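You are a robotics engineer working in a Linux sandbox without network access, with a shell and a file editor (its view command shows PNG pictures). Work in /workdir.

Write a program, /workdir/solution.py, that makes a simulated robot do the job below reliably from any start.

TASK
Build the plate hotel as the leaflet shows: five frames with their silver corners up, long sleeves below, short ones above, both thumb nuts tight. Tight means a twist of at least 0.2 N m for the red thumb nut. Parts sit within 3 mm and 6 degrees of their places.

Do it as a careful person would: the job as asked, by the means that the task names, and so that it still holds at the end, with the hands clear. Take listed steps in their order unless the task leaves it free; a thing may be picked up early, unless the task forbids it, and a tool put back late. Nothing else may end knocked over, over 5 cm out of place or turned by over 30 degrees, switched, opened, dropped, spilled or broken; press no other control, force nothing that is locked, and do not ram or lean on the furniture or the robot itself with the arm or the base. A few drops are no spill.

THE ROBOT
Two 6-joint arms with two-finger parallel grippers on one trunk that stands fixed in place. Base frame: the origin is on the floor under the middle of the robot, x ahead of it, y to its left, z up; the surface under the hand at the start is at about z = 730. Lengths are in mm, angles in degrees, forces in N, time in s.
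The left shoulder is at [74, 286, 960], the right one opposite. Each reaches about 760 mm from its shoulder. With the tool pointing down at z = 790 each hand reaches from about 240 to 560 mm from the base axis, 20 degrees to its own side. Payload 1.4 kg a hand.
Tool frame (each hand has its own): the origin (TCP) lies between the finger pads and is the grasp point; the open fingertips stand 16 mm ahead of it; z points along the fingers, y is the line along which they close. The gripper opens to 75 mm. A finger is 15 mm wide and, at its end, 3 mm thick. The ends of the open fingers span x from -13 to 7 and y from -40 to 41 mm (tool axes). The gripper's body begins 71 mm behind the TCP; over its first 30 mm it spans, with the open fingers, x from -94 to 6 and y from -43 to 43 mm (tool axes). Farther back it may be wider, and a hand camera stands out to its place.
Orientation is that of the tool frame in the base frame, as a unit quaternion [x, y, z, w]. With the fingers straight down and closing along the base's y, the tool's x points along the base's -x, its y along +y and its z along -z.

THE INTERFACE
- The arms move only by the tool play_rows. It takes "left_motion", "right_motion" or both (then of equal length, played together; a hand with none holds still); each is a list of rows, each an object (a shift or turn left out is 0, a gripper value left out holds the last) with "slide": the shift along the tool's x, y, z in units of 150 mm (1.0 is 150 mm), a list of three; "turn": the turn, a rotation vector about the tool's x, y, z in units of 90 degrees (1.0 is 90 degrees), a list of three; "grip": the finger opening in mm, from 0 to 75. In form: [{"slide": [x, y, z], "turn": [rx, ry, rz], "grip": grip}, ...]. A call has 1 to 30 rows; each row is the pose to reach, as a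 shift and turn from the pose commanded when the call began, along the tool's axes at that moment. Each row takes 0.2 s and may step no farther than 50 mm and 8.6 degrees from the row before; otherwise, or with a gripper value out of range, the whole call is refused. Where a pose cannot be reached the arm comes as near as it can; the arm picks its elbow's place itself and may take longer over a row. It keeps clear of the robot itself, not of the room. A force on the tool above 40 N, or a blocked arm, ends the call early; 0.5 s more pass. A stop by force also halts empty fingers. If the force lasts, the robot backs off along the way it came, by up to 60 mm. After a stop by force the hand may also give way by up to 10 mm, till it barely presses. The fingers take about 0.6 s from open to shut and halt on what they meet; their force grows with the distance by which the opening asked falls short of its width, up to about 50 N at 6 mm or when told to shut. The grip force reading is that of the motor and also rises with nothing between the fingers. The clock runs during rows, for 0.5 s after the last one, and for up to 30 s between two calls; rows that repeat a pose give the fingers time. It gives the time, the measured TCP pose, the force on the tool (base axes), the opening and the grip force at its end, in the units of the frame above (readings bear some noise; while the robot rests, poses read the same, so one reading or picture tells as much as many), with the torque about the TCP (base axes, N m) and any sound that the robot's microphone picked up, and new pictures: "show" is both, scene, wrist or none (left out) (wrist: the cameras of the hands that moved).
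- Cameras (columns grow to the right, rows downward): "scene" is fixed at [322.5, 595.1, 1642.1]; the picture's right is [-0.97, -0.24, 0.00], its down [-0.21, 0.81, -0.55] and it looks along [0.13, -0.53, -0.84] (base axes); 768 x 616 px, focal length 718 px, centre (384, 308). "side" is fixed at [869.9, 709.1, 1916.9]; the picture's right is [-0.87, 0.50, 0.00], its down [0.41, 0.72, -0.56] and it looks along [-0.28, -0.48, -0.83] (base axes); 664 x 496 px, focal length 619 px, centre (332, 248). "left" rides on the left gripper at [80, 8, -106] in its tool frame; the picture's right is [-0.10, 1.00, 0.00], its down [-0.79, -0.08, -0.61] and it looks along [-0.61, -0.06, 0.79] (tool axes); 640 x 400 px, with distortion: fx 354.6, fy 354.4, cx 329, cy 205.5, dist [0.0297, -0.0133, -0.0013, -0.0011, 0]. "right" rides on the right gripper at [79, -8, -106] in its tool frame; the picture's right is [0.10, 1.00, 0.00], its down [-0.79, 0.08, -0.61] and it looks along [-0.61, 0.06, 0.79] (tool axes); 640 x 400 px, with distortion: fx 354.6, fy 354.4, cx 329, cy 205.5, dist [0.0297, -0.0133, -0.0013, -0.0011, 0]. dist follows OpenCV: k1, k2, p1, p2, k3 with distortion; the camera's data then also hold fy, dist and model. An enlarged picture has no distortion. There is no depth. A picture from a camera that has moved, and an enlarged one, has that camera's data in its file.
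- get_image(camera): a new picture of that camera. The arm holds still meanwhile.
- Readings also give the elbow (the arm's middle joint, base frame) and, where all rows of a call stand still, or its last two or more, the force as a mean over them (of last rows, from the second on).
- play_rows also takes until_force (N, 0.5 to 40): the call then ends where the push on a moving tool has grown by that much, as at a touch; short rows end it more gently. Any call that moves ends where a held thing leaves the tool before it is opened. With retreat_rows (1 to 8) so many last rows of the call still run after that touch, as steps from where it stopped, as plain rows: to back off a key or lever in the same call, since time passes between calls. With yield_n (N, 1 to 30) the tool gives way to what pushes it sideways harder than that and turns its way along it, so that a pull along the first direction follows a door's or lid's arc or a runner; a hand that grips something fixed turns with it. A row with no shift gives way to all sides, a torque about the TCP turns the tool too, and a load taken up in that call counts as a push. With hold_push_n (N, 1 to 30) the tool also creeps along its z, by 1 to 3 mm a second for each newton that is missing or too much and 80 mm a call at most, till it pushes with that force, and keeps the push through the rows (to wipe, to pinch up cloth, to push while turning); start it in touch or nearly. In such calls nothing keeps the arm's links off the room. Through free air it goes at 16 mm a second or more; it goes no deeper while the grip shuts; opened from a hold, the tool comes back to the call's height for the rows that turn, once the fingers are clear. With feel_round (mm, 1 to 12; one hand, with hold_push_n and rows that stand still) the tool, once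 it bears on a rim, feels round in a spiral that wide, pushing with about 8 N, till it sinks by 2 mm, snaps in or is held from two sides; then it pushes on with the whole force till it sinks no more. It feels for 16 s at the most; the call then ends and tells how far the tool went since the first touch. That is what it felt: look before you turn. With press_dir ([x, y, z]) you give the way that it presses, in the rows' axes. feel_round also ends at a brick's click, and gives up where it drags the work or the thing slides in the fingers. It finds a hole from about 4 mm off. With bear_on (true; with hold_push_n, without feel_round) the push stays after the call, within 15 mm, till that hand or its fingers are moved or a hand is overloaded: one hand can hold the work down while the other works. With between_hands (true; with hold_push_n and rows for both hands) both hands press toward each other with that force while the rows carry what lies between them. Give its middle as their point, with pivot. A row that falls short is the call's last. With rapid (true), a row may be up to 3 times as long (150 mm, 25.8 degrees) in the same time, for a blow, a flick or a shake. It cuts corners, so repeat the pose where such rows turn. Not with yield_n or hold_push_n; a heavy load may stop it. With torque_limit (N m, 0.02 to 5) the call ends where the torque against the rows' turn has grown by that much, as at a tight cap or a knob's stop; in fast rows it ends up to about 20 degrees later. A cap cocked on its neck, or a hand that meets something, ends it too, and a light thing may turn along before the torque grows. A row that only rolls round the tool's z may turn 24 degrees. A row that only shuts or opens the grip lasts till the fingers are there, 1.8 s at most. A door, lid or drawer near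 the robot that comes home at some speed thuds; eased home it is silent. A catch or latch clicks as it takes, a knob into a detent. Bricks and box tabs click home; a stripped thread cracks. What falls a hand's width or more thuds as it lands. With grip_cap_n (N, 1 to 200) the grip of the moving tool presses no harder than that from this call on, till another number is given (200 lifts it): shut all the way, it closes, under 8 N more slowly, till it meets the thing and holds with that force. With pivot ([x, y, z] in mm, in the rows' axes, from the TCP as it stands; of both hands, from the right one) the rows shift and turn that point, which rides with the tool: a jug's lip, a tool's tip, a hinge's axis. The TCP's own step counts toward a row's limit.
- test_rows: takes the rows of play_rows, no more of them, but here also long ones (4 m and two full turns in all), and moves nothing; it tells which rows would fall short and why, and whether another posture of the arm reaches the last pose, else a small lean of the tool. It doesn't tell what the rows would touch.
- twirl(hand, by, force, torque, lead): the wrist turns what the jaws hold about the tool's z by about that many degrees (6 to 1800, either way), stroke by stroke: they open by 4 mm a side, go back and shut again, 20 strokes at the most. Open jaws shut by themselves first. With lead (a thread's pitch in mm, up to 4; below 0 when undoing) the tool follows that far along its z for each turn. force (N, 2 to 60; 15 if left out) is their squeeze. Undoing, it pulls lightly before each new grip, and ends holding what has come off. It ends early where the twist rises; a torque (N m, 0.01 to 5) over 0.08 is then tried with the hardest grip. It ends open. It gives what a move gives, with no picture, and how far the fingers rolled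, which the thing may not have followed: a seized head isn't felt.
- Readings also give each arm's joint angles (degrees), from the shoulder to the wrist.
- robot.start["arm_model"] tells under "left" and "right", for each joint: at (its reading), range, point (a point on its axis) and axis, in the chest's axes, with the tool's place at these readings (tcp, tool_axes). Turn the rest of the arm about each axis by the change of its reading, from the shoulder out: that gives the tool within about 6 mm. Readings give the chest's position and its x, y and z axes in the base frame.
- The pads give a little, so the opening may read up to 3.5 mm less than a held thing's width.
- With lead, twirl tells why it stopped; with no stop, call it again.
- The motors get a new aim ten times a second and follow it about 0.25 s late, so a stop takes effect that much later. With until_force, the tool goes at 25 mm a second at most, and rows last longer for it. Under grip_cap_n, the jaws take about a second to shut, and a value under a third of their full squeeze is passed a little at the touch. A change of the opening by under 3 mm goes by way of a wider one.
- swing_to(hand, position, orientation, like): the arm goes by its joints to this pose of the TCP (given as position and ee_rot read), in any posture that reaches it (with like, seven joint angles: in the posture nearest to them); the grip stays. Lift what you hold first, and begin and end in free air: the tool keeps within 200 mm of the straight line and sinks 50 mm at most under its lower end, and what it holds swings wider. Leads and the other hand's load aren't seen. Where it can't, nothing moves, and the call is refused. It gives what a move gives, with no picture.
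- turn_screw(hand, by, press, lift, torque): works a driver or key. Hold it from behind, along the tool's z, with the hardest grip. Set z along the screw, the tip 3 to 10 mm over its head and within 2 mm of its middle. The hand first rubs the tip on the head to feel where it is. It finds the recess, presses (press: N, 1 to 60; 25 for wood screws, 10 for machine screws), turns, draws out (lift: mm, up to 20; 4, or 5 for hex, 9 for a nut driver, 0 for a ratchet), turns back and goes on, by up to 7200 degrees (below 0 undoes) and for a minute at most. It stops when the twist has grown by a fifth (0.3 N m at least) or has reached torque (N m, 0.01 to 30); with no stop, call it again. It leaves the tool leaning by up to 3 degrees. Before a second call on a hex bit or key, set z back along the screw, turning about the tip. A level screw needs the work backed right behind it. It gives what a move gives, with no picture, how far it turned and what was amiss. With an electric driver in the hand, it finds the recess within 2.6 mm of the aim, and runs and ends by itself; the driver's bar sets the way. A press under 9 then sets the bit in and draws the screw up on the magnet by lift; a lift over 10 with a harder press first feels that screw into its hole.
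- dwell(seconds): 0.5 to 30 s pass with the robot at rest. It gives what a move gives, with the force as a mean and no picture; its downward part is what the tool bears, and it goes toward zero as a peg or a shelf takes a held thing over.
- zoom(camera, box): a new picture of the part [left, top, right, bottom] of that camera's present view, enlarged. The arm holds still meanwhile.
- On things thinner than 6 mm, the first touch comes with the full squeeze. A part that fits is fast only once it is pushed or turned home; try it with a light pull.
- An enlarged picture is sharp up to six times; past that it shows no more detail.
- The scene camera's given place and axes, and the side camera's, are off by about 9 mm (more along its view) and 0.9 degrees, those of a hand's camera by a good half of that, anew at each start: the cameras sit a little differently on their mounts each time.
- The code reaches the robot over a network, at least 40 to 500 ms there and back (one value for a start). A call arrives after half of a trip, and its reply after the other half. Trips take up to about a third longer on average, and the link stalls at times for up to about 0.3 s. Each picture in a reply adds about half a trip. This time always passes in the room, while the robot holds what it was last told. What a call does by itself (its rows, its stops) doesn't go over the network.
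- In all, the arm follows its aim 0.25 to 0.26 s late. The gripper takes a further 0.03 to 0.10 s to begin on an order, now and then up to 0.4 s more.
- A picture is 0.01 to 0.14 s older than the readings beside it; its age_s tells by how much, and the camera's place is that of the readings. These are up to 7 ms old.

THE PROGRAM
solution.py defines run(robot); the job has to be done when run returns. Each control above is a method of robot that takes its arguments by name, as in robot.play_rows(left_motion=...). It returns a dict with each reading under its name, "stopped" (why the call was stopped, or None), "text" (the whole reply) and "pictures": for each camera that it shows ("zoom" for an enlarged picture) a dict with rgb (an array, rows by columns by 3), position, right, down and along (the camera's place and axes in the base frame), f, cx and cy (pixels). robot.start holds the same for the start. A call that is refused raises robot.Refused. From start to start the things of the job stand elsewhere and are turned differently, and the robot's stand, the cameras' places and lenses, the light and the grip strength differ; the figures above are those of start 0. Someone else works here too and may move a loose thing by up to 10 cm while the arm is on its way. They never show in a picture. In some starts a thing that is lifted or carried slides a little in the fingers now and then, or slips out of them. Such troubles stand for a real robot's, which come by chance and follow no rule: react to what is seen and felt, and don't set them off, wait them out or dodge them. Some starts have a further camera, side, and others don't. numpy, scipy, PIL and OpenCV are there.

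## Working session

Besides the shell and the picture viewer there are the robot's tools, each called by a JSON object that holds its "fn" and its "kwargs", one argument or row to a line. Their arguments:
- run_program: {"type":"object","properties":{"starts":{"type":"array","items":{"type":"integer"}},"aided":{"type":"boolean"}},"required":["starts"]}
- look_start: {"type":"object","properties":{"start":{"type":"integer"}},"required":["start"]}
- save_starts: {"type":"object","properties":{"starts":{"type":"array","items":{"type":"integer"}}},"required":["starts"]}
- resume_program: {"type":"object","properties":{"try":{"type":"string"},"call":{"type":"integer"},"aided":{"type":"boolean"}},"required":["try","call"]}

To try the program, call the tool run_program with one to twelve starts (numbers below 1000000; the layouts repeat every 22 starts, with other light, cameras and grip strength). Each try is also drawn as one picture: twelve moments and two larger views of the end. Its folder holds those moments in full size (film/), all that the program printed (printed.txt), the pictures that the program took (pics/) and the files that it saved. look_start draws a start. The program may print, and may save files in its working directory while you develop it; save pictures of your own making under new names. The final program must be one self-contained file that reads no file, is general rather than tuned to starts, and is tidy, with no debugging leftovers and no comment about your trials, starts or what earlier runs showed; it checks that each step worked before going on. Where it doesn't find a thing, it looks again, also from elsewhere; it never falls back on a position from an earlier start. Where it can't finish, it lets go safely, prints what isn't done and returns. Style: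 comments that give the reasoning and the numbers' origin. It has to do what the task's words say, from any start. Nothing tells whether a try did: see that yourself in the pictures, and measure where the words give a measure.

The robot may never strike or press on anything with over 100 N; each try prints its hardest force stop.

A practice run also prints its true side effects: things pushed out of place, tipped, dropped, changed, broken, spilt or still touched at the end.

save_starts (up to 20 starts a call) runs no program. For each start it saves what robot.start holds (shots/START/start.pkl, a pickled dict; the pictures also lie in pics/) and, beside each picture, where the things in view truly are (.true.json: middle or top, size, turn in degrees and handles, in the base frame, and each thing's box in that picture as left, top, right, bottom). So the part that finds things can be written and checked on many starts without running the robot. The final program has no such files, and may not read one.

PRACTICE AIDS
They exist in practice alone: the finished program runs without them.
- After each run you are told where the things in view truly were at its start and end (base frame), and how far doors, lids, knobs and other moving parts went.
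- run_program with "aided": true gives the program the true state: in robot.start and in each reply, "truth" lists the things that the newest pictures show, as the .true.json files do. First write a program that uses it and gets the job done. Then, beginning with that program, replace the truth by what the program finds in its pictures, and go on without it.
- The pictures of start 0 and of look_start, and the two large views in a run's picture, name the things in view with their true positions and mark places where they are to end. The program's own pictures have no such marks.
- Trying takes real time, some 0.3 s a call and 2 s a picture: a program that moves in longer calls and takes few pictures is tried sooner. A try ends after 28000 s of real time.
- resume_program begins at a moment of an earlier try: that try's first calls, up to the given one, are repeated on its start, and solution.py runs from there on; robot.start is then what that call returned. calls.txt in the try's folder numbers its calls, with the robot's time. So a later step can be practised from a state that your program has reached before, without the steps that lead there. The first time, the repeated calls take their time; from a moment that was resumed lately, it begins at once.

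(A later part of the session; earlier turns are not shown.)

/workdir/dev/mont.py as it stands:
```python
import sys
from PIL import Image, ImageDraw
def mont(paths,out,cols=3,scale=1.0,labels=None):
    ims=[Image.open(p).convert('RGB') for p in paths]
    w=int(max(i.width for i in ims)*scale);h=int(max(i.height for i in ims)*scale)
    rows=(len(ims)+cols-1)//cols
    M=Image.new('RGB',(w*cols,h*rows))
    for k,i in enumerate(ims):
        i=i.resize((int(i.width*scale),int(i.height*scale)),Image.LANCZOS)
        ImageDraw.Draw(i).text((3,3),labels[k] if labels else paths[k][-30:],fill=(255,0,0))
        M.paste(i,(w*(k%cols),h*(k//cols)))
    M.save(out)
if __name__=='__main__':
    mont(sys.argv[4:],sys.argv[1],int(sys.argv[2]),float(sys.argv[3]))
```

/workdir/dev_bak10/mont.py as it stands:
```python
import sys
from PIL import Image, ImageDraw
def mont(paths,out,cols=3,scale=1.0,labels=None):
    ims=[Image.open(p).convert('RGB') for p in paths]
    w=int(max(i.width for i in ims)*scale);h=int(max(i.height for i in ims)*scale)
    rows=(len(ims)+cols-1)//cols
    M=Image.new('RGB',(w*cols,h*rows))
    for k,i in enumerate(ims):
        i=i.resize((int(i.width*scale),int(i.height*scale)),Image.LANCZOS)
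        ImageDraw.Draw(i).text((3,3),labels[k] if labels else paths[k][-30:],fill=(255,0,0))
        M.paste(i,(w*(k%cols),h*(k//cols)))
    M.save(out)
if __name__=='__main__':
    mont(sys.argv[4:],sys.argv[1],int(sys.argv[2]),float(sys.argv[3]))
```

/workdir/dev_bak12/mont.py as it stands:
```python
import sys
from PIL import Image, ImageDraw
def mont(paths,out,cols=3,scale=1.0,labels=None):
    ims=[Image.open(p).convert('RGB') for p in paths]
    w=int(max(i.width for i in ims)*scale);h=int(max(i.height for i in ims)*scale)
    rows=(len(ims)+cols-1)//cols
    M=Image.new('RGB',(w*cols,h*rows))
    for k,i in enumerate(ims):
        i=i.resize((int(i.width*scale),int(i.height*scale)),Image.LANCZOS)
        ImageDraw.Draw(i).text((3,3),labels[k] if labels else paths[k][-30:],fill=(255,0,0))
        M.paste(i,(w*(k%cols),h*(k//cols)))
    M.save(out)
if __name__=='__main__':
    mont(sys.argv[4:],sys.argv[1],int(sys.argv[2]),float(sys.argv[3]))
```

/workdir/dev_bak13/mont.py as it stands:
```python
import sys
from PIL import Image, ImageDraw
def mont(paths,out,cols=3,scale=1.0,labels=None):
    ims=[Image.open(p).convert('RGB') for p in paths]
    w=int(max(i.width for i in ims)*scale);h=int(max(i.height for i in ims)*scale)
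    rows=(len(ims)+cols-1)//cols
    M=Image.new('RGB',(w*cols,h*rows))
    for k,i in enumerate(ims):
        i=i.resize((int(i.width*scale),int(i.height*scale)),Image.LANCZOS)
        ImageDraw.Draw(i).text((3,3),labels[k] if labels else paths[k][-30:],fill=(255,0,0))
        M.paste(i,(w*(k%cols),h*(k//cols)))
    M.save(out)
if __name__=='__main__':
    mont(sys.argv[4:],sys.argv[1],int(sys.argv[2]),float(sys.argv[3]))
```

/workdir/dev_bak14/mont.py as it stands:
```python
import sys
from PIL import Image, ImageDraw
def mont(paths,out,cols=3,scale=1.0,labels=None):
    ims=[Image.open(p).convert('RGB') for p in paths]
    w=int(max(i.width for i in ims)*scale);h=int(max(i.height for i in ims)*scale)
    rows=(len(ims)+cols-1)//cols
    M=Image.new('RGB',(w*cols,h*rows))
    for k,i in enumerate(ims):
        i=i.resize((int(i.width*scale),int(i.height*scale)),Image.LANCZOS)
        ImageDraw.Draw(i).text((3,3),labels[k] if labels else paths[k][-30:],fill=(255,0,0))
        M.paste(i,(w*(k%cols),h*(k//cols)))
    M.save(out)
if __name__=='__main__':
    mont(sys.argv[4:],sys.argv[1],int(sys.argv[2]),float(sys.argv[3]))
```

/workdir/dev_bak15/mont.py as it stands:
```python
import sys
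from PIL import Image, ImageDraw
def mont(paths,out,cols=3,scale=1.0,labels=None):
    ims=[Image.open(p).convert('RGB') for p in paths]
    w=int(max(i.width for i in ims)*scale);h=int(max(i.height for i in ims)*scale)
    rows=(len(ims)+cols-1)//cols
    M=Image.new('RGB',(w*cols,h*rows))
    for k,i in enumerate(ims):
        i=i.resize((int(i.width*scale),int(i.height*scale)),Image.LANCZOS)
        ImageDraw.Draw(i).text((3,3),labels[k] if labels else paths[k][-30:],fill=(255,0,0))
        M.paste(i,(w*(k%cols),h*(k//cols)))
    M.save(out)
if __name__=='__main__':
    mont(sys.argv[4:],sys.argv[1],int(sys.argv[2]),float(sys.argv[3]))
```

```bash
cd /workdir/runs/039_start3208; export OMP_NUM_THREADS=1; grep -av "trim\|STATE" say.txt | sed -n '/fetch to/,$p' | sed 's/\[\[1.0.*heard/heard/' | cut -c1-170; rm -f /tmp/m.png; python3 ../../dev/mont.py /tmp/m.png 2 0.5 $(ls d0*.jpg | tail -6)
```

```text
  52.5 fetch to [ 620.  -120.   797.5] 60.0 66.01
  52.5 take frame left [316.84 306.95 748.  ] cost 8.04 tilt 28.0 width 47 pitch 180 rescue 65.0
  63.5     pic 17 left  fi0.93/1.00 fr!0.48/0.25 |base [ 2.68 -8.95  0.05 -1.19]
  77.4   shut 46.4 50.5
  81.5     pic 18 left  fr0.90/0.60 |base [ 2.68 -8.94  0.05 -1.19] |frame [10.38 -4.75 -0.76 -0.98]
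 121.1     pic 19 left  fi0.97/1.00 fr!0.25/0.78 fr!0.37/0.78 |base [ 3.09 -9.09  0.05 -1.24]
 121.1 FLIPPED True [591.7  -91.81 736.  ]
 130.9     pic 20 scene  fr!0.25/1.00 fr!0.25/1.00
 130.9 fetch to [ 540. -400.  748.] 180.0 180.0
 130.9 take frame right [591.7  -91.81 748.  ] cost 6.78 tilt 35.0 width 47 pitch 180 rescue 65.0
 137.4     pic 21 right  fi0.95/1.00 fr!0.15/0.88 fr!0.28/0.88 |base [ 2.97 -9.46  0.06 -1.26]
 137.4 MISHAP the frame is not where it was
 144.8 END cpu 18.99
```

View /tmp/m.png

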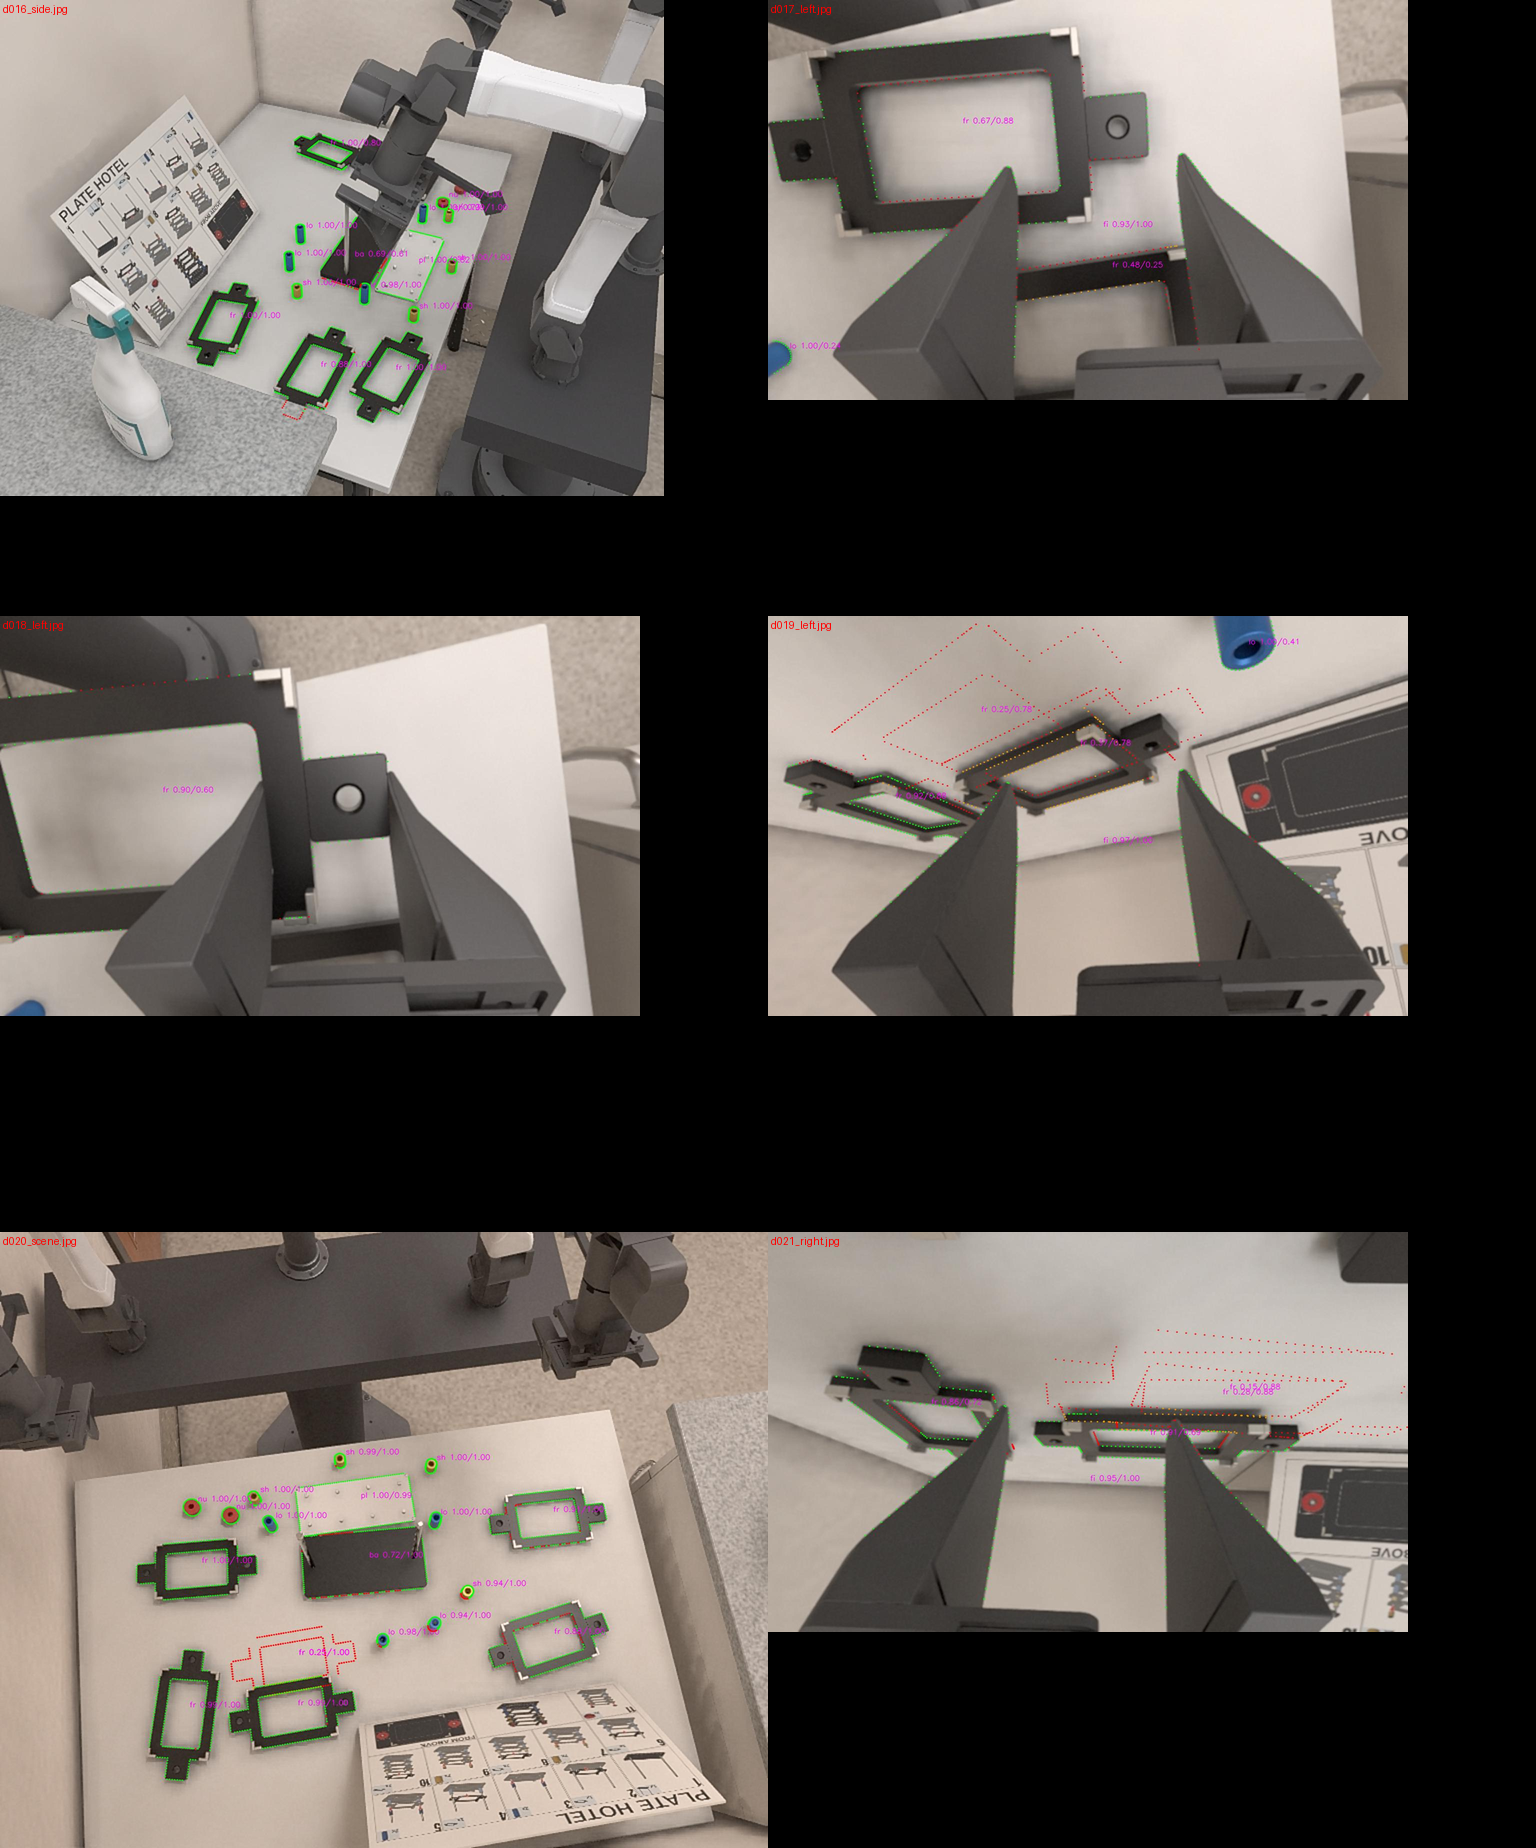

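```bash
cd /workdir; ls dev; cat final.sh; cat all.sh; wc -l dev/m*.py final_v1.py
```

```text
a1.py
a10.py
a11.py
a12.py
a2.py
a3.py
a4.py
a5.py
a6.py
a7.py
a8.py
a9.py
b1.py
b2.py
b3.py
b4.py
b5.py
b6.py
b7.py
c1.py
c10.py
c11.py
c2.py
c3.py
c4.py
c5.py
c6.py
c7.py
c8.py
c9.py
cal20.pkl
cal26.pkl
cal4.pkl
cm.py
dbg.py
dry.py
e1.py
e10.py
e2.py
e3.py
e4.py
e5.py
e6.py
e7.py
e8.py
e9.py
ed.py
env.py
f1.py
f2.py
finger.pkl
fr.py
g1.py
g2.py
g3.py
g4.py
g5.py
he.pkl
hook_100.py
hook_102.py
hook_103.py
hook_104.py
hook_107.py
hook_108.py
hook_114.py
hook_118.py
hook_124.py
hook_136.py
hook_146.py
hook_158.py
hook_168.py
hook_2205.py
hook_29.py
hook_3083.py
hook_3088.py
hook_3090.py
hook_3105.py
hook_3110.py
hook_3112.py
hook_3127.py
hook_3132.py
hook_3134.py
hook_3149.py
hook_3154.py
hook_3156.py
hook_32.py
hook_3200.py
hook_3201.py
hook_3203.py
hook_3206.py
hook_3208.py
hook_3211.py
hook_52.py
hook_54.py
hook_92.py
k1.py
kin.py
lay.py
lib0.py
m0.py
m1.png
m1.py
m2.png
m2.py
m2x.py
m3.png
m3.py
m4.png
m4.py
m5.py
m5a.py
m6.py
m7.py
mont.py
old2_m4.py
old3_m3.py
old_m3.py
old_m4.py
reach.py
resume.txt
rt.py
s1.py
s10.py
s11.py
s12.py
s13.py
s2.py
s3.py
s4.py
s5.py
s6.py
s7.py
s8.py
s9.py
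say.txt
st.py
t1.py
t2.py
t3.py
util.py
vis0.py
x0.py
x1.py
x2.py
x3.py
#!/bin/bash
cd /workdir/dev; cat m0.py m1.py m2.py m3.py m5.py m6.py m4.py m7.py | grep -v '# DEV$' > ${1:-../solution.py}; python3 -m py_compile ${1:-../solution.py}; date
#!/bin/bash
cd /workdir; ./mk.sh m1 m2 m3 m5 m6 m4 m7 dbg
    15 dev/m0.py
   139 dev/m1.py
    88 dev/m2.py
    63 dev/m2x.py
   595 dev/m3.py
   207 dev/m4.py
   299 dev/m5.py
    25 dev/m5a.py
   646 dev/m6.py
   665 dev/m7.py
    14 dev/mont.py
  2370 final_v1.py
  5126 total
```

```bash
cd /workdir; cat dev/m6.py
```

```text
# ---------------------------------------------------------------- planning

class Mishap(Exception):
    """A step did not go as planned."""


OTHER = {'left': 'right', 'right': 'left'}
# Gaps are told apart up to FAR.  PAD is the middle of the pads' tips in the tool frame, HOVER the
# height above a grasp from which the hand takes its last look and at which it clears standing sleeves.
FAR, PAD, HOVER = 30., np.array([-2.5, 0, 12.]), 55.
# A rod would roll out from between the very tips, so it is held farther in.
PALM = np.array([-7., 0, 4.])
# The room that the finished hotel takes up, and the room round it in which nothing is set down.
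TOWER, YARD = (Slab('dark', [(-102 - m, 102 + m, -52 - m, 52 + m, 0, 218)], [], 8) for m in (0, 23))
# A stacked frame together with the space under it, which no hand is to enter.
STOREY = Slab('dark', [(-68, 68, -47, 47, -40, 12), (-99, 99, -15.5, 15.5, -40, 12)], SILVER_CORNERS, 8)


def beads(a, b, n, radius):
    """n balls in a row from a to b."""
    return np.c_[np.linspace(a, b, n), np.full(n, radius)]


@lru_cache(None)
def hand_balls(side):
    """Balls (x, y, z, radius) in the tool frame that cover the shut hand, and the way in which each opens."""
    finger = np.concatenate([beads((6 - r, y, z), (x + r, y, z), 4, r) for z, x, y, r in (
        (14.5, -10, 1.5, 2.5), (9, -14, 2, 3), (3, -20, 2.5, 3.5), (-4, -26, 3.5, 4.5), (-13, -34, 5, 6),
        (-24, -43, 8, 8), (-38, -55, 11, 11), (-56, -75, 14, 14))])
    y = 9 * SIGN[side]
    body = np.concatenate([beads((x, -30, -86), (x, 30, -86), 4, 19) for x in (-9, -32, -56, -79)] + [
        beads((0, -38, -63), (0, 38, -63), 6, 10), beads((-89, -38, -76), (-89, 38, -76), 13, 10),
        beads((-44, 0, -115), (-44, 0, -175), 3, 37), beads((5, y, -122), (70, y, -122), 7, 10), [(92, y, -122, 18)]])
    opens = np.outer(np.repeat([.5, -.5, 0], [len(finger), len(finger), len(body)]), [0, 1, 0, 0])
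    return np.r_[finger, finger * [1, -1, 1, 1], body], opens


def balls(side, q, opening, held=np.zeros((0, 3))):
    """The balls of a hand, the points that it holds, and its arm, for an array of postures."""
    T, places, axes = chain(side, q)
    shut, opens = hand_balls(side)
    own = np.r_[shut + opens * opening, np.c_[held, np.full(len(held), 2)]]
    own = np.dstack([own[:, :3] @ T[:, :3, :3].transpose(0, 2, 1) + T[:, None, :3, 3], np.tile(own[:, 3], (len(q), 1))])
    shoulder, elbow, knuckle, wrist = places[:, 1:5].transpose(1, 0, 2)
    links = ((shoulder + elbow) / 2, elbow, 3, 38), (elbow, knuckle, 7, 42), (knuckle, wrist - 70 * axes[:, 4], 3, 40)
    arm = [np.dstack([np.linspace(a, b, n, axis=1), np.full((len(q), n), r)]) for a, b, n, r in links]
    return np.hstack([own] + arm)


def spread(points, poses):
    """Points as balls, at each of an array of poses."""
    X = points @ poses[:, :3, :3].transpose(0, 2, 1) + poses[:, None, :3, 3]
    return np.dstack([X, np.zeros(X.shape[:2])])


class Cloud:
    """Balls as an obstacle."""

    def __init__(self, cloud):
        self.centres, self.radii = cloud[:, :3], cloud[:, 3]
        self.bounds = np.stack([(self.centres.T - self.radii).min(1), (self.centres.T + self.radii).max(1)], -1)

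    def distance(self, X):
        return (norm(X[:, None] - self.centres) - self.radii).min(1)


def gap(cloud, shape, T=np.eye(4)):
    """For each row of balls, its least distance from a shape at T."""
    extent = apply(T, corners(*shape.bounds.ravel()))
    centres, reach = cloud[..., :3], cloud[..., 3:] + FAR
    row, column = np.nonzero(((centres + reach > extent.min(0)) & (centres - reach < extent.max(0))).all(-1))
    out = np.full(len(cloud), FAR)
    for batch in np.array_split(np.arange(len(row)), len(row) // 2000 + 1):
        near = cloud[row[batch], column[batch]]
        np.minimum.at(out, row[batch], shape.distance(apply(inv(T), near[:, :3])) - near[:, 3])
    return out


def holding(p, azimuth, tilt):
    """The tool pose that has its pads at p."""
    return tool(p, azimuth, tilt) @ pose(-PAD)


def bearing(side, p):
    """Distance and direction of a place from a shoulder."""
    d = np.asarray(p)[..., :2] - root(side)[:2]
    return norm(d), np.arctan2(d[..., 1], d[..., 0])


def sweep(start, goal, turn):
    """Poses on the way along the table from one place to another, with this turn on the way."""
    t = np.linspace(0, 1, 9)
    return pose(start[:3, 3] + np.outer(t, (goal - start)[:3, 3]), about(2, yaw_of(start) + t * turn))


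class Haul:
    """How a hand holds one of the rods to drag the base.  A rod is round, so the hand need not turn with it."""

    def __init__(self, side, end, height, tilt, aside):
        self.side, self.pad, self.tilt, self.aside = side, np.array([end * SPAN, 0, height, 1]), tilt * DEG, aside * DEG

    def poses(self, way, back=0.):
        """Tool poses for poses of the base; with `back`, so many mm before the rod."""
        pads = (way @ self.pad)[..., :3]
        azimuth = bearing(self.side, pads)[1] + self.aside
        return tool(pads - back * about(2, azimuth)[..., 0] + back / 3 * UP, azimuth, self.tilt) @ pose(-PALM)


class Grasp:
    """The tool's pose in a part's frame when it holds it (`held`), and when it comes to take it.

    The two differ where the hand comes askew or rolled: the pads then turn the part as they shut.
    Its use is to 'thread' the part, only to 'fetch' it, only to 'tow' it along the table, or to 'rescue' a frame
    that lies astray.  `axes` is the frame in which the pad's place and the angles are given."""

    def __init__(self, pad, azimuth, tilt, width, use, cost=0., askew=0, roll=0, axes=np.eye(4)):
        # A rolled hand comes lower and toward its lower finger, so that both fingers touch at once.
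        aside = np.array([abs(roll) / 15, roll * abs(roll) / 500, abs(roll) / 5.5])
        self.coming = axes @ tool(pad - aside, (azimuth + askew) * DEG, tilt * DEG, roll * DEG) @ pose(-PAD)
        self.tilt = np.arctan2(np.sin(tilt * DEG) * np.cos(roll * DEG), np.cos(tilt * DEG))
        self.held = axes @ holding(pad, azimuth * DEG, self.tilt)
        self.width, self.opening = width, width + 18 + abs(askew + roll) / 3
        self.use, self.cost = use, cost

    def before(self, T, distance):
        """Tool poses on the way in to T: from straight above, but along the fingers where a frame may lean."""
        return T @ pose(-distance * UP) if self.use == 'rescue' else shifted(T, distance * UP)


def pitch_of(T):
    """How a part at T rests, as its turn about its own y: 0 upright, 90 or 270 lying, 180 on its head."""
    return round(np.arctan2(-T[2, 0], T[2, 2]) / (90 * DEG)) % 4 * 90


@lru_cache(None)
def grasps(kind, side, pitch):
    """The grasps for a kind of part that rests at a pitch.

    A tilted hand reaches farther and can follow a part farther down its rod, but its camera hangs lower;
    some 38 degrees serve both ends best.  A frame that lies astray has no pitch."""
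    if kind == 'frame':
        # Across an ear and the short bar behind it, a frame can't droop and the rod passes between the fingers.
        spots = [((75.5, 0, 11), 47, a) for a in (-90, 90)]
        # By a long bar it can only be fetched.
        spots += [((x, 39, 10), 16, a) for x in (-38, 0, 38) for a in (0, 180)]
        if pitch is None:
            # It is taken from either face, or, as it may stand on edge, by both faces of a long bar.
            ways = [*product(spots, (np.eye(4), upturned(kind))), *product(
                [((x, 0, 0), 6, a) for x in (-38, 0, 38) for a in (0, 180)], [pose((0, 38, 9), about(0, -np.pi / 2))])]
            return [Grasp(pad, azimuth, tilt, width, 'rescue', (width != 47) * (10 + abs(pad[0]) / 4), axes=axes)
                    for (pad, width, azimuth), axes in ways for tilt in (-28, -20, 0, 20, 35, 45, 50, 60)]
        # The tip of an ear comes nearest to the robot, but a frame that is lifted by it would turn in the pads.
        tips = [((75.5, -10, 12.5), 47, 90), ((75.5, 10, 12.5), 47, -90), ((89, 0, 12), 31, 180)]
        return [Grasp(pad, azimuth, tilt, width, 'thread' if azimuth == -90 * SIGN[side] and not askew else 'fetch',
                      abs(tilt - 38) / 3 + abs(askew) + (width != 47) * abs(pad[0]) / 4, askew)
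                for pad, width, azimuth in spots for tilt in (22, 28, 34, 40, 45, 50) for askew in (0, -16, 16)
                if tilt > 40 or not askew] + [
            Grasp(pad, azimuth, tilt, width, 'tow', 25 + abs(askew) / 2, askew)
            for pad, width, azimuth in tips for tilt in (49, 52.5) for askew in (0, -15, 15, -30, 30)]
    width, height = 2 * SHAPES[kind].radius, {'long': 28, 'short': 15, 'nut': 13}[kind]
    if pitch == 0:
        near = [Grasp((0, 0, height), 0, tilt, width, 'thread', abs(tilt - 37) / 2)
                for tilt in (15, 22, 28, 33, 38, 44, 50, 56)]
        # At the end of its reach the hand takes a sleeve by its top, at last rolled to keep its camera off the table.
        # The lower finger then trails by 5 mm, and would squeeze the sleeve out if it ended short of the middle.
        top = SHAPES[kind].height - 4
        far = [Grasp((6, 0, top + 4) if roll else (-2, 0, top), 0, tilt, width, 'fetch', tilt / 2 + roll,
                     roll=roll * SIGN[side])
               for tilt, roll in ((52, 0), (55, 0), (58, 0), (60.5, 0), (64.5, 35), (67.5, 45), (69.5, 45))]
        return near + far
    if kind != 'nut':
        # A lying sleeve is taken from above, and hangs upright once the hand has pitched up toward level.
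        return [Grasp((0, 0, height), 0, tilt, width, 'thread', abs(tilt - 75) / 3) for tilt in range(60, 101, 10)] + [
            Grasp((-2, 0, 12), 0, tilt, width, 'fetch', abs(tilt - 75) / 3) for tilt in (110, 120, 130, 136, 142)]
    # At the table a hand can tilt from -38 to 55 degrees, which is just enough to give a nut a quarter turn.
    return [Grasp((0, 0, 5.5 if pitch == 180 else 11.5), 0, pitch + tilt, width, 'fetch')
            for tilt in (-38, -35, 0, 30, 52, 55)]


def toppled(T):
    """Where a frame comes to rest that is let go at T, with one edge on the table."""
    hull = np.concatenate(SHAPES['frame'].hulls)
    edge, normal = min(apply(T, hull), key=lambda p: p[2]), np.sign(T[2, 2]) * T[:3, 2]
    axis = np.cross(normal, UP)
    T = pose(edge, rot(axis * np.arcsin(min(norm(axis), 1)) / (norm(axis) + 1e-9))) @ pose(-edge) @ T
    return shifted(T, (edge[2] - apply(T, hull)[:, 2].min()) * UP)


def leans(part, T):
    """Whether a part is a frame that would topple if it were let go at T."""
    return part.kind == 'frame' and abs(T[2, 2]) < .95


def backed(T, lean):
    """Tool poses at which a hand has drawn its fingers from under a frame that it let go at the pose `lean`.

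    A steep frame topples onto the finger that is in its window, so the hand lets it down and points downward."""
    back = -75 * T[..., :3, 2] * [1, 1, 0] / norm(T[..., :2, 2])[..., None]
    if abs(lean[2, 2]) > .9:
        return shifted(T, back + 25 * UP)
    pad = (T @ np.r_[PAD, 1])[..., :3] * [1, 1, 0] + back + (TABLE + 35) * UP
    return holding(pad, np.arctan2(T[..., 1, 2], T[..., 0, 2]), 35 * DEG)


@lru_cache(None)
def landings(side, grasp):
    """The best poses, about a point of the table, in which a hand can let a rescued frame go; each with its cost.

    No hand can turn a frame right over, but leaning by over 23 degrees it topples the way that it leans.
    One that can only be laid down on its head is turned over in a second go."""
    tilt, roll = (a.ravel() * DEG for a in np.meshgrid(np.arange(-35, 106, 5), np.arange(-90, 91, 7.5)))
    T = tool((0, 0, 0), 0, tilt, roll) @ inv(grasp.held)
    low = spread(np.concatenate(SHAPES['frame'].hulls), T)[..., 2].min(1)
    T = shifted(T, np.outer(-low, UP) - T[:, :3, 3] * [1, 1, 0])
    hand = hand_balls(side)[0] + hand_balls(side)[1] * grasp.opening
    clear = (spread(hand[:, :3], T @ grasp.held)[..., 2] - hand[:, 3]).min(1) > 1
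    lean = np.arccos(T[:, 2, 2].clip(-1, 1)) / DEG
    # From under a leaning frame the hand backs off level, for which it has to be well tilted.
    fine = clear & (abs(lean - 90) > 23) & ((tilt > 30 * DEG) | (abs(lean - 90) > 80))
    # Stood on its end, a frame would fall too far.
    fine &= abs(T[:, 2, 0]) < .55
    cost = np.where(lean < 90, lean, 400 - lean) / 4 + T[:, 2, 3] / 4 + abs(roll) / DEG / 10
    return [(cost[i], T[i]) for i in cost.argsort() if fine[i]][:3]


class Hold:
    """One way to take a part that stands at `stance`: its cost, the arm's balls, the parts in the way."""

    def __init__(self, part, side, grasp, stance, cost, cloud):
        self.part, self.side, self.grasp, self.stance, self.cost, self.cloud = part, side, grasp, stance, cost, cloud
        self.pose, self.blockers, self.shut_in, self.failures = stance @ grasp.coming, [], False, 0

    def resembles(self, other):
        """Whether another hold is so like this one that it would fail alike."""
        apart = self.pose - other.pose
        return self.side == other.side and norm(apart[:3, 3]) < 25 and abs(apart[:3, :3]).max() < .2

    def can_rest(self, pitch):
        """Whether the hand's tilt allows it to set the part down at this pitch."""
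        if self.grasp.use == 'rescue':
            return pitch == 0 and any(T[2, 2] > 0 for _, T in landings(self.side, self.grasp))
        return pitch == pitch_of(self.stance) or -39 * DEG < wrap(self.grasp.tilt - pitch * DEG) < 56 * DEG


class Planner(World):
    """Chooses grasps, places, viewpoints and ways by reach and by clearance."""

    def __init__(self, arms):
        super().__init__(arms)
        self.failed_holds, self.failed_views, self.failed_sites, self.site = [], [], [], None

    @contextmanager
    def supposing(self, part, T):
        """Plan for a while as if a loose part were at T."""
        was, part.rest = part.rest, T @ inv(twist(self.x[self.slots[part]]))
        try:
            yield
        finally:
            part.rest = was

    def base(self):
        return self.loose('base')[0]

    def held(self, side):
        return next((p for p in self.parts if p.holder == side), None)

    def solid(self, part):
        """A part as an obstacle: a shape and its pose."""
        return STOREY if part.kind == 'frame' and part in self.stack() else part.shape, self.where(part)

    def end(self, side):
        """Each arm serves the rod on its own side; this is the way to that rod along the base's x."""
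        return np.sign(self.where(self.base())[1, 0]) * SIGN[side]

    def threaded(self, side):
        """The parts on a side's rod, the frames included."""
        return [p for p in self.stack() if p.rest[0, 3] * self.end(side) > -9]

    def top(self, side):
        """How high the base and what is stacked on it reach at a side's rod."""
        return SHAPES['base'].height + sum(p.shape.height for p in self.threaded(side))

    def due(self):
        """The sides whose rods are ready for the next part."""
        return [side for side in SIGN if self.top(side) <= self.top(OTHER[side])]
< truncated lines 288-422 >
...or hold, least in zip(out, fixed):
            hold.failures = sum(map(hold.resembles, self.failed_holds))
            hold.cost += 2 * max(5 - least, 0) + 100 * len(hold.blockers) + 40 * hold.failures
        return sorted((hold for hold, least in zip(out, fixed) if least > .5), key=lambda hold: hold.cost)

    def threading(self, kind, side, held, width):
        """The cost of putting a part that is held so on a side's rod, and the azimuth to do it from."""
        azimuths = bearing(side, self.seat('nut', side, 0)[:3, 3])[1] + np.array([0, -12, 12]) * DEG
        seats = np.array([self.seat(kind, side, ROD_TOP + h, a) for a in azimuths for h in (24, -10)])
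        q, cost = self.postures(side, seats @ held)
        cost = cost.reshape(-1, 2).max(1) + np.where(self.clearance(balls(side, q[1::2], width + 16)) > 0, 0, np.inf)
        return cost.min(), azimuths[cost.argmin()]

    def stroke(self, side, held):
        """The azimuths between which a hand can turn a nut on its rod, the anticlockwise one first."""
        azimuths = bearing(side, self.seat('nut', side, 0)[:3, 3])[1] + np.arange(-75, 76, 5) * DEG
        poses, nuts = self.seat('nut', side, ROD_TOP - 5, azimuths) @ held, [p for p in self.stack() if p.kind == 'nut']
        q, cost = self.postures(side, poses)
        # Within 20 mm of full stretch the elbow turns so much that its lag makes the hand miss the nut's height.
        bad = (cost > 25) | (ik(side, poses)[1] < 20) | (self.clearance(balls(side, q, 44), but=nuts) < 4)
        first, last = (np.argmax(np.r_[half[1:], True]) for half in (bad[15:], bad[15::-1]))
        return azimuths[15 + first], azimuths[15 - last]

    def depth(self, side, held, kind, azimuth, opening):
        """The least height of its foot to which a hand can follow a part down its rod."""
        feet = np.linspace(ROD_TOP - 10, self.top(side) + .5, 30)
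        q, cost = self.postures(side, np.array([self.seat(kind, side, foot, azimuth) for foot in feet]) @ held)
        bad = np.isinf(cost) | (self.clearance(balls(side, q, opening)) < 3)
        return feet[np.argmax(np.r_[bad[1:], True])]

    def best_hold(self, part, side):
        """The cheapest way for a side to take a part and thread it, with its cost."""
        known, best = {}, (np.inf, None)
        for hold in self.holds(part):
            usable = hold.side == side and hold.grasp.use == 'thread' and not hold.shut_in and hold.failures < 3
            if usable and hold.cost < best[0]:
                if hold.grasp not in known:
                    known[hold.grasp] = self.threading(part.kind, side, hold.grasp.held, hold.grasp.width)[0]
                best = min(best, (hold.cost + known[hold.grasp], hold), key=lambda option: option[0])
        return best

    def fetching(self, part):
        """The ways to take a part only to put it elsewhere."""
        return [hold for hold in self.holds(part) if not hold.shut_in]

    def handy(self, part, sides):
        """Whether one of the sides can take a part and thread it, or any hand can right a fallen nut or frame."""
        if part.kind in ('nut', 'frame') and self.where(part)[2, 2] < .7:
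            return any(hold.can_rest(0) and hold.cost < 60 for hold in self.fetching(part))
        return min(self.best_hold(part, side)[0] for side in sides) < 90

    def endings(self, holds):
        """The best holds to fetch a part by, each with a pose, about a point of the table, in which it lets go."""
        holds, options = [hold for hold in holds if not hold.blockers], []
        if holds and holds[0].grasp.use == 'rescue':
            options = [(hold.cost + cost, hold, T) for hold in holds for cost, T in landings(hold.side, hold.grasp)]
            options.sort(key=lambda option: option[0])
            return [(hold, T) for up in (1, -1) for _, hold, T in [o for o in options if up * o[2][2, 2] > 0][:12]]
        for pitch in (0, 90, 270):
            # Of the holds that share a hand and a grasp, the cheapest stands for all.
            first = {}
            for hold in holds:
                if hold.can_rest(pitch):
                    first.setdefault((hold.side, hold.grasp), hold)
            for hold in list(first.values())[:8]:
                middle = hold.part.shape.height / 2
                rise = hold.part.shape.radius if pitch else middle
                options.append((hold, pose(rise * UP, about(1, pitch * DEG)) @ pose(-middle * UP)))
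        return options

    def spot(self, hold, ending, sides, keep):
        """A free place at which a hold can let its part go in this pose, and at which it is handy for the sides.

        `keep` lists further shapes, with their poses, that it has to stay clear of."""
        part, side = hold.part, hold.side
        resting = toppled(ending) if part.kind == 'frame' else ending
        lying = abs(resting[2, 2]) < .7
        grid = np.stack(np.meshgrid(np.arange(220, 700, 20.), np.arange(-480, 481, 20.), TABLE), -1)
        places = pose(grid[self.on_table(grid, 25), None], about(2, np.arange(24) * 15 * DEG)).reshape(-1, 4, 4)
        poses, tools = places @ resting, places @ ending @ hold.grasp.held
        q, cost = self.postures(side, np.array([tools, backed(tools, ending)] if leans(part, ending) else [tools]))
        q, cost = q.transpose(1, 0, 2), cost.max(0) + self.postures(side, shifted(tools, HOVER * UP))[1] / 4
        # A part is easiest to take some 420 mm from the shoulder, a frame across the arm, a lying sleeve along it.
        for served in sides:
            distance, direction = bearing(served, poses[:, :3, 3])
            axis = poses[:, :2, 2 if lying else 1]
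            askew = abs(wrap(np.arctan2(axis[:, 1], axis[:, 0]) - direction, np.pi)) / DEG
            cost += (abs(distance - 420) / 5 + askew / 3 * (lying or part.kind == 'frame')) / len(sides)
        cost += norm(poses[:, :3, 3] - hold.stance[:3, 3]) / 40
        places, poses, q, cost = (a[np.isfinite(cost)] for a in (places, poses, q, cost))
        skin = spread(part.shape.skin, poses)
        others = keep + [(p.shape, self.where(p)) for p in self.parts if p.holder is None and p is not part]
        free = np.min([gap(skin, *other) for other in others], 0)
        fits = (free > 7) & self.on_table(skin[..., :3], 15).all(1)
        cost += (FAR - free) + 60 * (free < 14) + np.where(fits, 0, np.inf)
        order = np.argsort(cost)[:min(np.isfinite(cost).sum(), 600)]
        for stage in range(q.shape[1]):
            order = order[self.clearance(balls(side, q[order, stage], hold.grasp.opening), but=[part]) > .5]
        # Places that differ little from one that has been tried are passed over.
        tried, axis = [], 0 if part.kind == 'frame' else 2
        if resting[2, 2] < -.7 and part.kind == 'frame':
            tried = list(self.stances(part, side))
        alike = lambda A, B: norm((A - B)[:3, 3]) < 25 and norm((A - B)[:3, axis]) < .3
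        for place, T in zip(places[order], poses[order]):
            if len(tried) < 30 and not any(alike(T, old) for old in tried):
                with self.supposing(part, T), self.supposing(self.base(), self.site):
                    if self.handy(part, sides):
                        return place @ ending
                tried.append(T)
        return None

    def towing(self, hold):
        """The clearest shift by which a hold can slide its frame 70 mm toward the shoulder."""
        def freedom(shift):
            moves = pose(np.outer([.5, 1], shift))
            hand = balls(hold.side, ik(hold.side, moves @ hold.pose)[0], hold.grasp.opening)
            frame = spread(hold.part.shape.skin, moves @ hold.stance)
            return min(12, *(self.gaps(cloud, but=[hold.part])[1:].min() for cloud in (hand, frame)))

        direction = bearing(hold.side, hold.stance[:3, 3])[1]
        return max(-70 * about(2, direction + np.array([0, -20, 20, -40, 40, -55, 55]) * DEG)[..., 0], key=freedom)

    def station(self):
        """The way along which to drag the base, with the hands' hauls, and the parts to fetch away before that.

        Where the base may stay there are no hauls."""
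        start, room = self.where(self.base()), self.room()
        # The base's side clears the peg plate from 110 mm on.
        goals = [flat(room[0, 3] + x, y, yaw * DEG)
                 for x in (110, 145, 180) for y in range(-150, 151, 30) for yaw in (72, 90, 108)]
        turns = [(T, wrap(yaw_of(T) + half - yaw_of(start))) for T in goals for half in (0, np.pi)]
        ways = np.array([sweep(start, T, turn) for T, turn in [(start, 0)] + turns if abs(turn) < 115 * DEG])
        cost, chores = np.zeros(len(ways)), [[] for _ in ways]
        for i, T in enumerate(ways[:, -1]):
            rods = sorted(apply(T, [(end * SPAN, 0, 0) for end in BOTH]), key=lambda p: -p[1])
            # Beyond 585 mm from its shoulder a hand has no room to turn a nut; it takes frames square to the base.
            far = max(bearing(side, rod)[0] for side, rod in zip(SIGN, rods))
            askew = abs(wrap(yaw_of(T) - np.pi / 2, np.pi)) / DEG
            cost[i] = max(far - 500, 0) + 2 * askew + 300 * (far > 585 or askew > 20)
        # Dragging has to pay for itself, the more so with parts on the rods.
        cost[1:] += 110 + 40 * len(self.stack()) + norm(ways[1:, -1] - start)[:, :3].sum(1) / 20
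        for part in self.loose('plate', 'frame', 'long', 'short', 'nut'):
            skins = spread(apply(self.where(part), part.shape.skin), inv(ways.reshape(-1, 4, 4)))
            gaps = TOWER.distance(skins[..., :3]).min(1).reshape(len(ways), -1)
            swept = gaps.min(1) < np.minimum(10, gaps[:, 0] - 2)
            if part.kind == 'plate':
                cost[swept] = np.inf
                continue
            holds = self.holds(part)
            now = min([hold.cost for hold in holds if not hold.shut_in], default=np.inf)
            cloud = np.array([hold.cloud for hold in holds[::len(holds) // 40 + 1]])
            for i in np.flatnonzero(np.isfinite(cost)):
                if swept[i] or gaps[i, -1] < 1 or holds and gap(cloud, TOWER, ways[i, -1]).max() < 10:
                    # For a frame it is hard to find another place.
                    cost[i] += min(20 + 50 * (part.kind == 'frame') + now / 2, 900)
                    chores[i].append((now, part))
        for site in self.failed_sites:
            cost += 1000 * (norm(ways[:, -1, :3, 3] - site[:3, 3]) < 50) * [bool(some) for some in chores]
        for i in cost.argsort()[:np.isfinite(cost).sum()]:
            first = [part for now, part in sorted(chores[i], key=lambda chore: chore[0]) if now < np.inf]
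            hauls = self.hauls(ways[i], first) if i else None
            if hauls or i == 0:
                say('station', i, ways[i, -1, :2, 3], yaw_of(ways[i, -1]) / DEG, cost[i], 'best', cost.min(), 'stay', cost[0], [(p.kind, self.where(p)[:2, 3].round(), round(c, 0)) for c, p in chores[i]])  # DEV
                self.site = ways[i, -1]
                return ways[i], hauls, first

    def hauls(self, way, but):
        """How both hands can drag the base along a way, once the parts `but` are gone; None if they can't.

        The lower they hold the rods the less the base tips, but the nearer the cameras come to the table."""
        options, own = {side: [] for side in SIGN}, [self.base()] + self.stack()
        heights = [h for h in (90, 110, 135, 165, 195) if h > max(map(self.top, SIGN)) + 25]
        for side in SIGN:
            for height, tilt, aside in product(heights, (42, 50, 58, 64), (-20, 0, 20)):
                haul = Haul(side, np.sign(way[-1, 1, 0]) * SIGN[side], height, tilt, aside)
                q, cost = self.postures(side, np.r_[haul.poses(way[:1], 45), haul.poses(way), haul.poses(way[-1:], 45)])
                if np.isfinite(cost).all():
                    cloud = balls(side, q, 40)
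                    if min(gap(c[None], SHAPES['base'], T)[0] for c, T in zip(cloud[1:], way)) > 5:
                        spare = self.clearance(cloud, but + own).min()
                        options[side].append((cost.max() + height / 4 + 3 * max(15 - spare, 0), haul, cloud, spare))
        pairs = product(*([option for option in options[side] if option[3] > 6] for side in SIGN))
        for a, b in sorted(pairs, key=lambda pair: pair[0][0] + pair[1][0])[:150]:
            # The robot's own guard stops the arms while the balls are still 25 mm apart.
            if all(gap(x[None], Cloud(y + [0, 0, 0, 20]))[0] > 20 for x, y in zip(a[2], b[2])):
                return a[1], b[1]
        return None

    def viewpoint(self, side, points, busy):
        """A posture from which a side's camera sees the points well, across the line of the other, busy hand."""
        aim, worker = points.mean(0), self.cloud(OTHER[side], busy[None])[0]
        azimuth, rise, distance, pitch, aside = (a.ravel() for a in np.meshgrid(
            np.arange(24) * 15 * DEG, np.array([18, 30, 44]) * DEG, [240, 300, 370], np.array([16, 28]) * DEG,
            np.array([-18, 0, 18]) * DEG))
        # The camera looks 38 degrees off the fingers, which fill the far half of its picture.
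        eyes = aim - distance[:, None] * tool(aim, azimuth, np.pi / 2 - rise)[:, :3, 2]
        T = tool(eyes, azimuth + aside, np.pi / 2 - rise - pitch) @ pose(-self.mounts[side][:3, 3])
        q, cost = self.postures(side, T)
        line = fk(OTHER[side], busy)[:3, :3] @ [0, 1, 0]
        cost += distance / 12 + rise / DEG / 4 + 15 * abs(aside) - 40 * (about(2, azimuth)[:, :, 0] @ line) ** 2
        q, cost, T, eyes = (a[np.isfinite(cost)] for a in (q, cost, T, eyes))
        cloud = balls(side, q, 75)
        cost += np.where(np.minimum(self.clearance(cloud), gap(cloud, Cloud(worker + [0, 0, 0, 20]))) > 25, 0, np.inf)
        shown = self.views_of(side, T, points) & ~self.behind(eyes, points, worker[worker[:, 3] > 2])
        cost += 80 * (1 - shown.mean(1)) + 30 * sum(norm(eyes - eye) < 90 for eye in self.failed_views)
        if not np.isfinite(cost).any():
            raise Mishap('the %s hand finds no place to look from' % side)
        return q[cost.argmin()]

    def distrust(self, side):
        """Have later viewpoints keep away from where a hand's camera is now."""
        self.failed_views.append(apply(self.where(side), self.mounts[side][:3, 3]))

    def views_of(self, side, T, points):
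        """Which points a hand's camera has in view from each tool pose; it sees 42 by 29 degrees to each side."""
        X = spread(points, inv(T @ self.mounts[side]))
        return (abs(X[..., :2]) < X[..., 2:3] * [.8, .5]).all(-1)

    @staticmethod
    def behind(eyes, points, cloud):
        """Which points the balls hide from each eye."""
        rays = (points - eyes[:, None])[:, :, None]
        to = (cloud[:, :3] - eyes[:, None])[:, None]
        t = np.clip((rays * to).sum(-1) / (rays * rays).sum(-1), 0, 1)
        return (norm(to - t[..., None] * rays) < cloud[:, 3]).any(-1)
```

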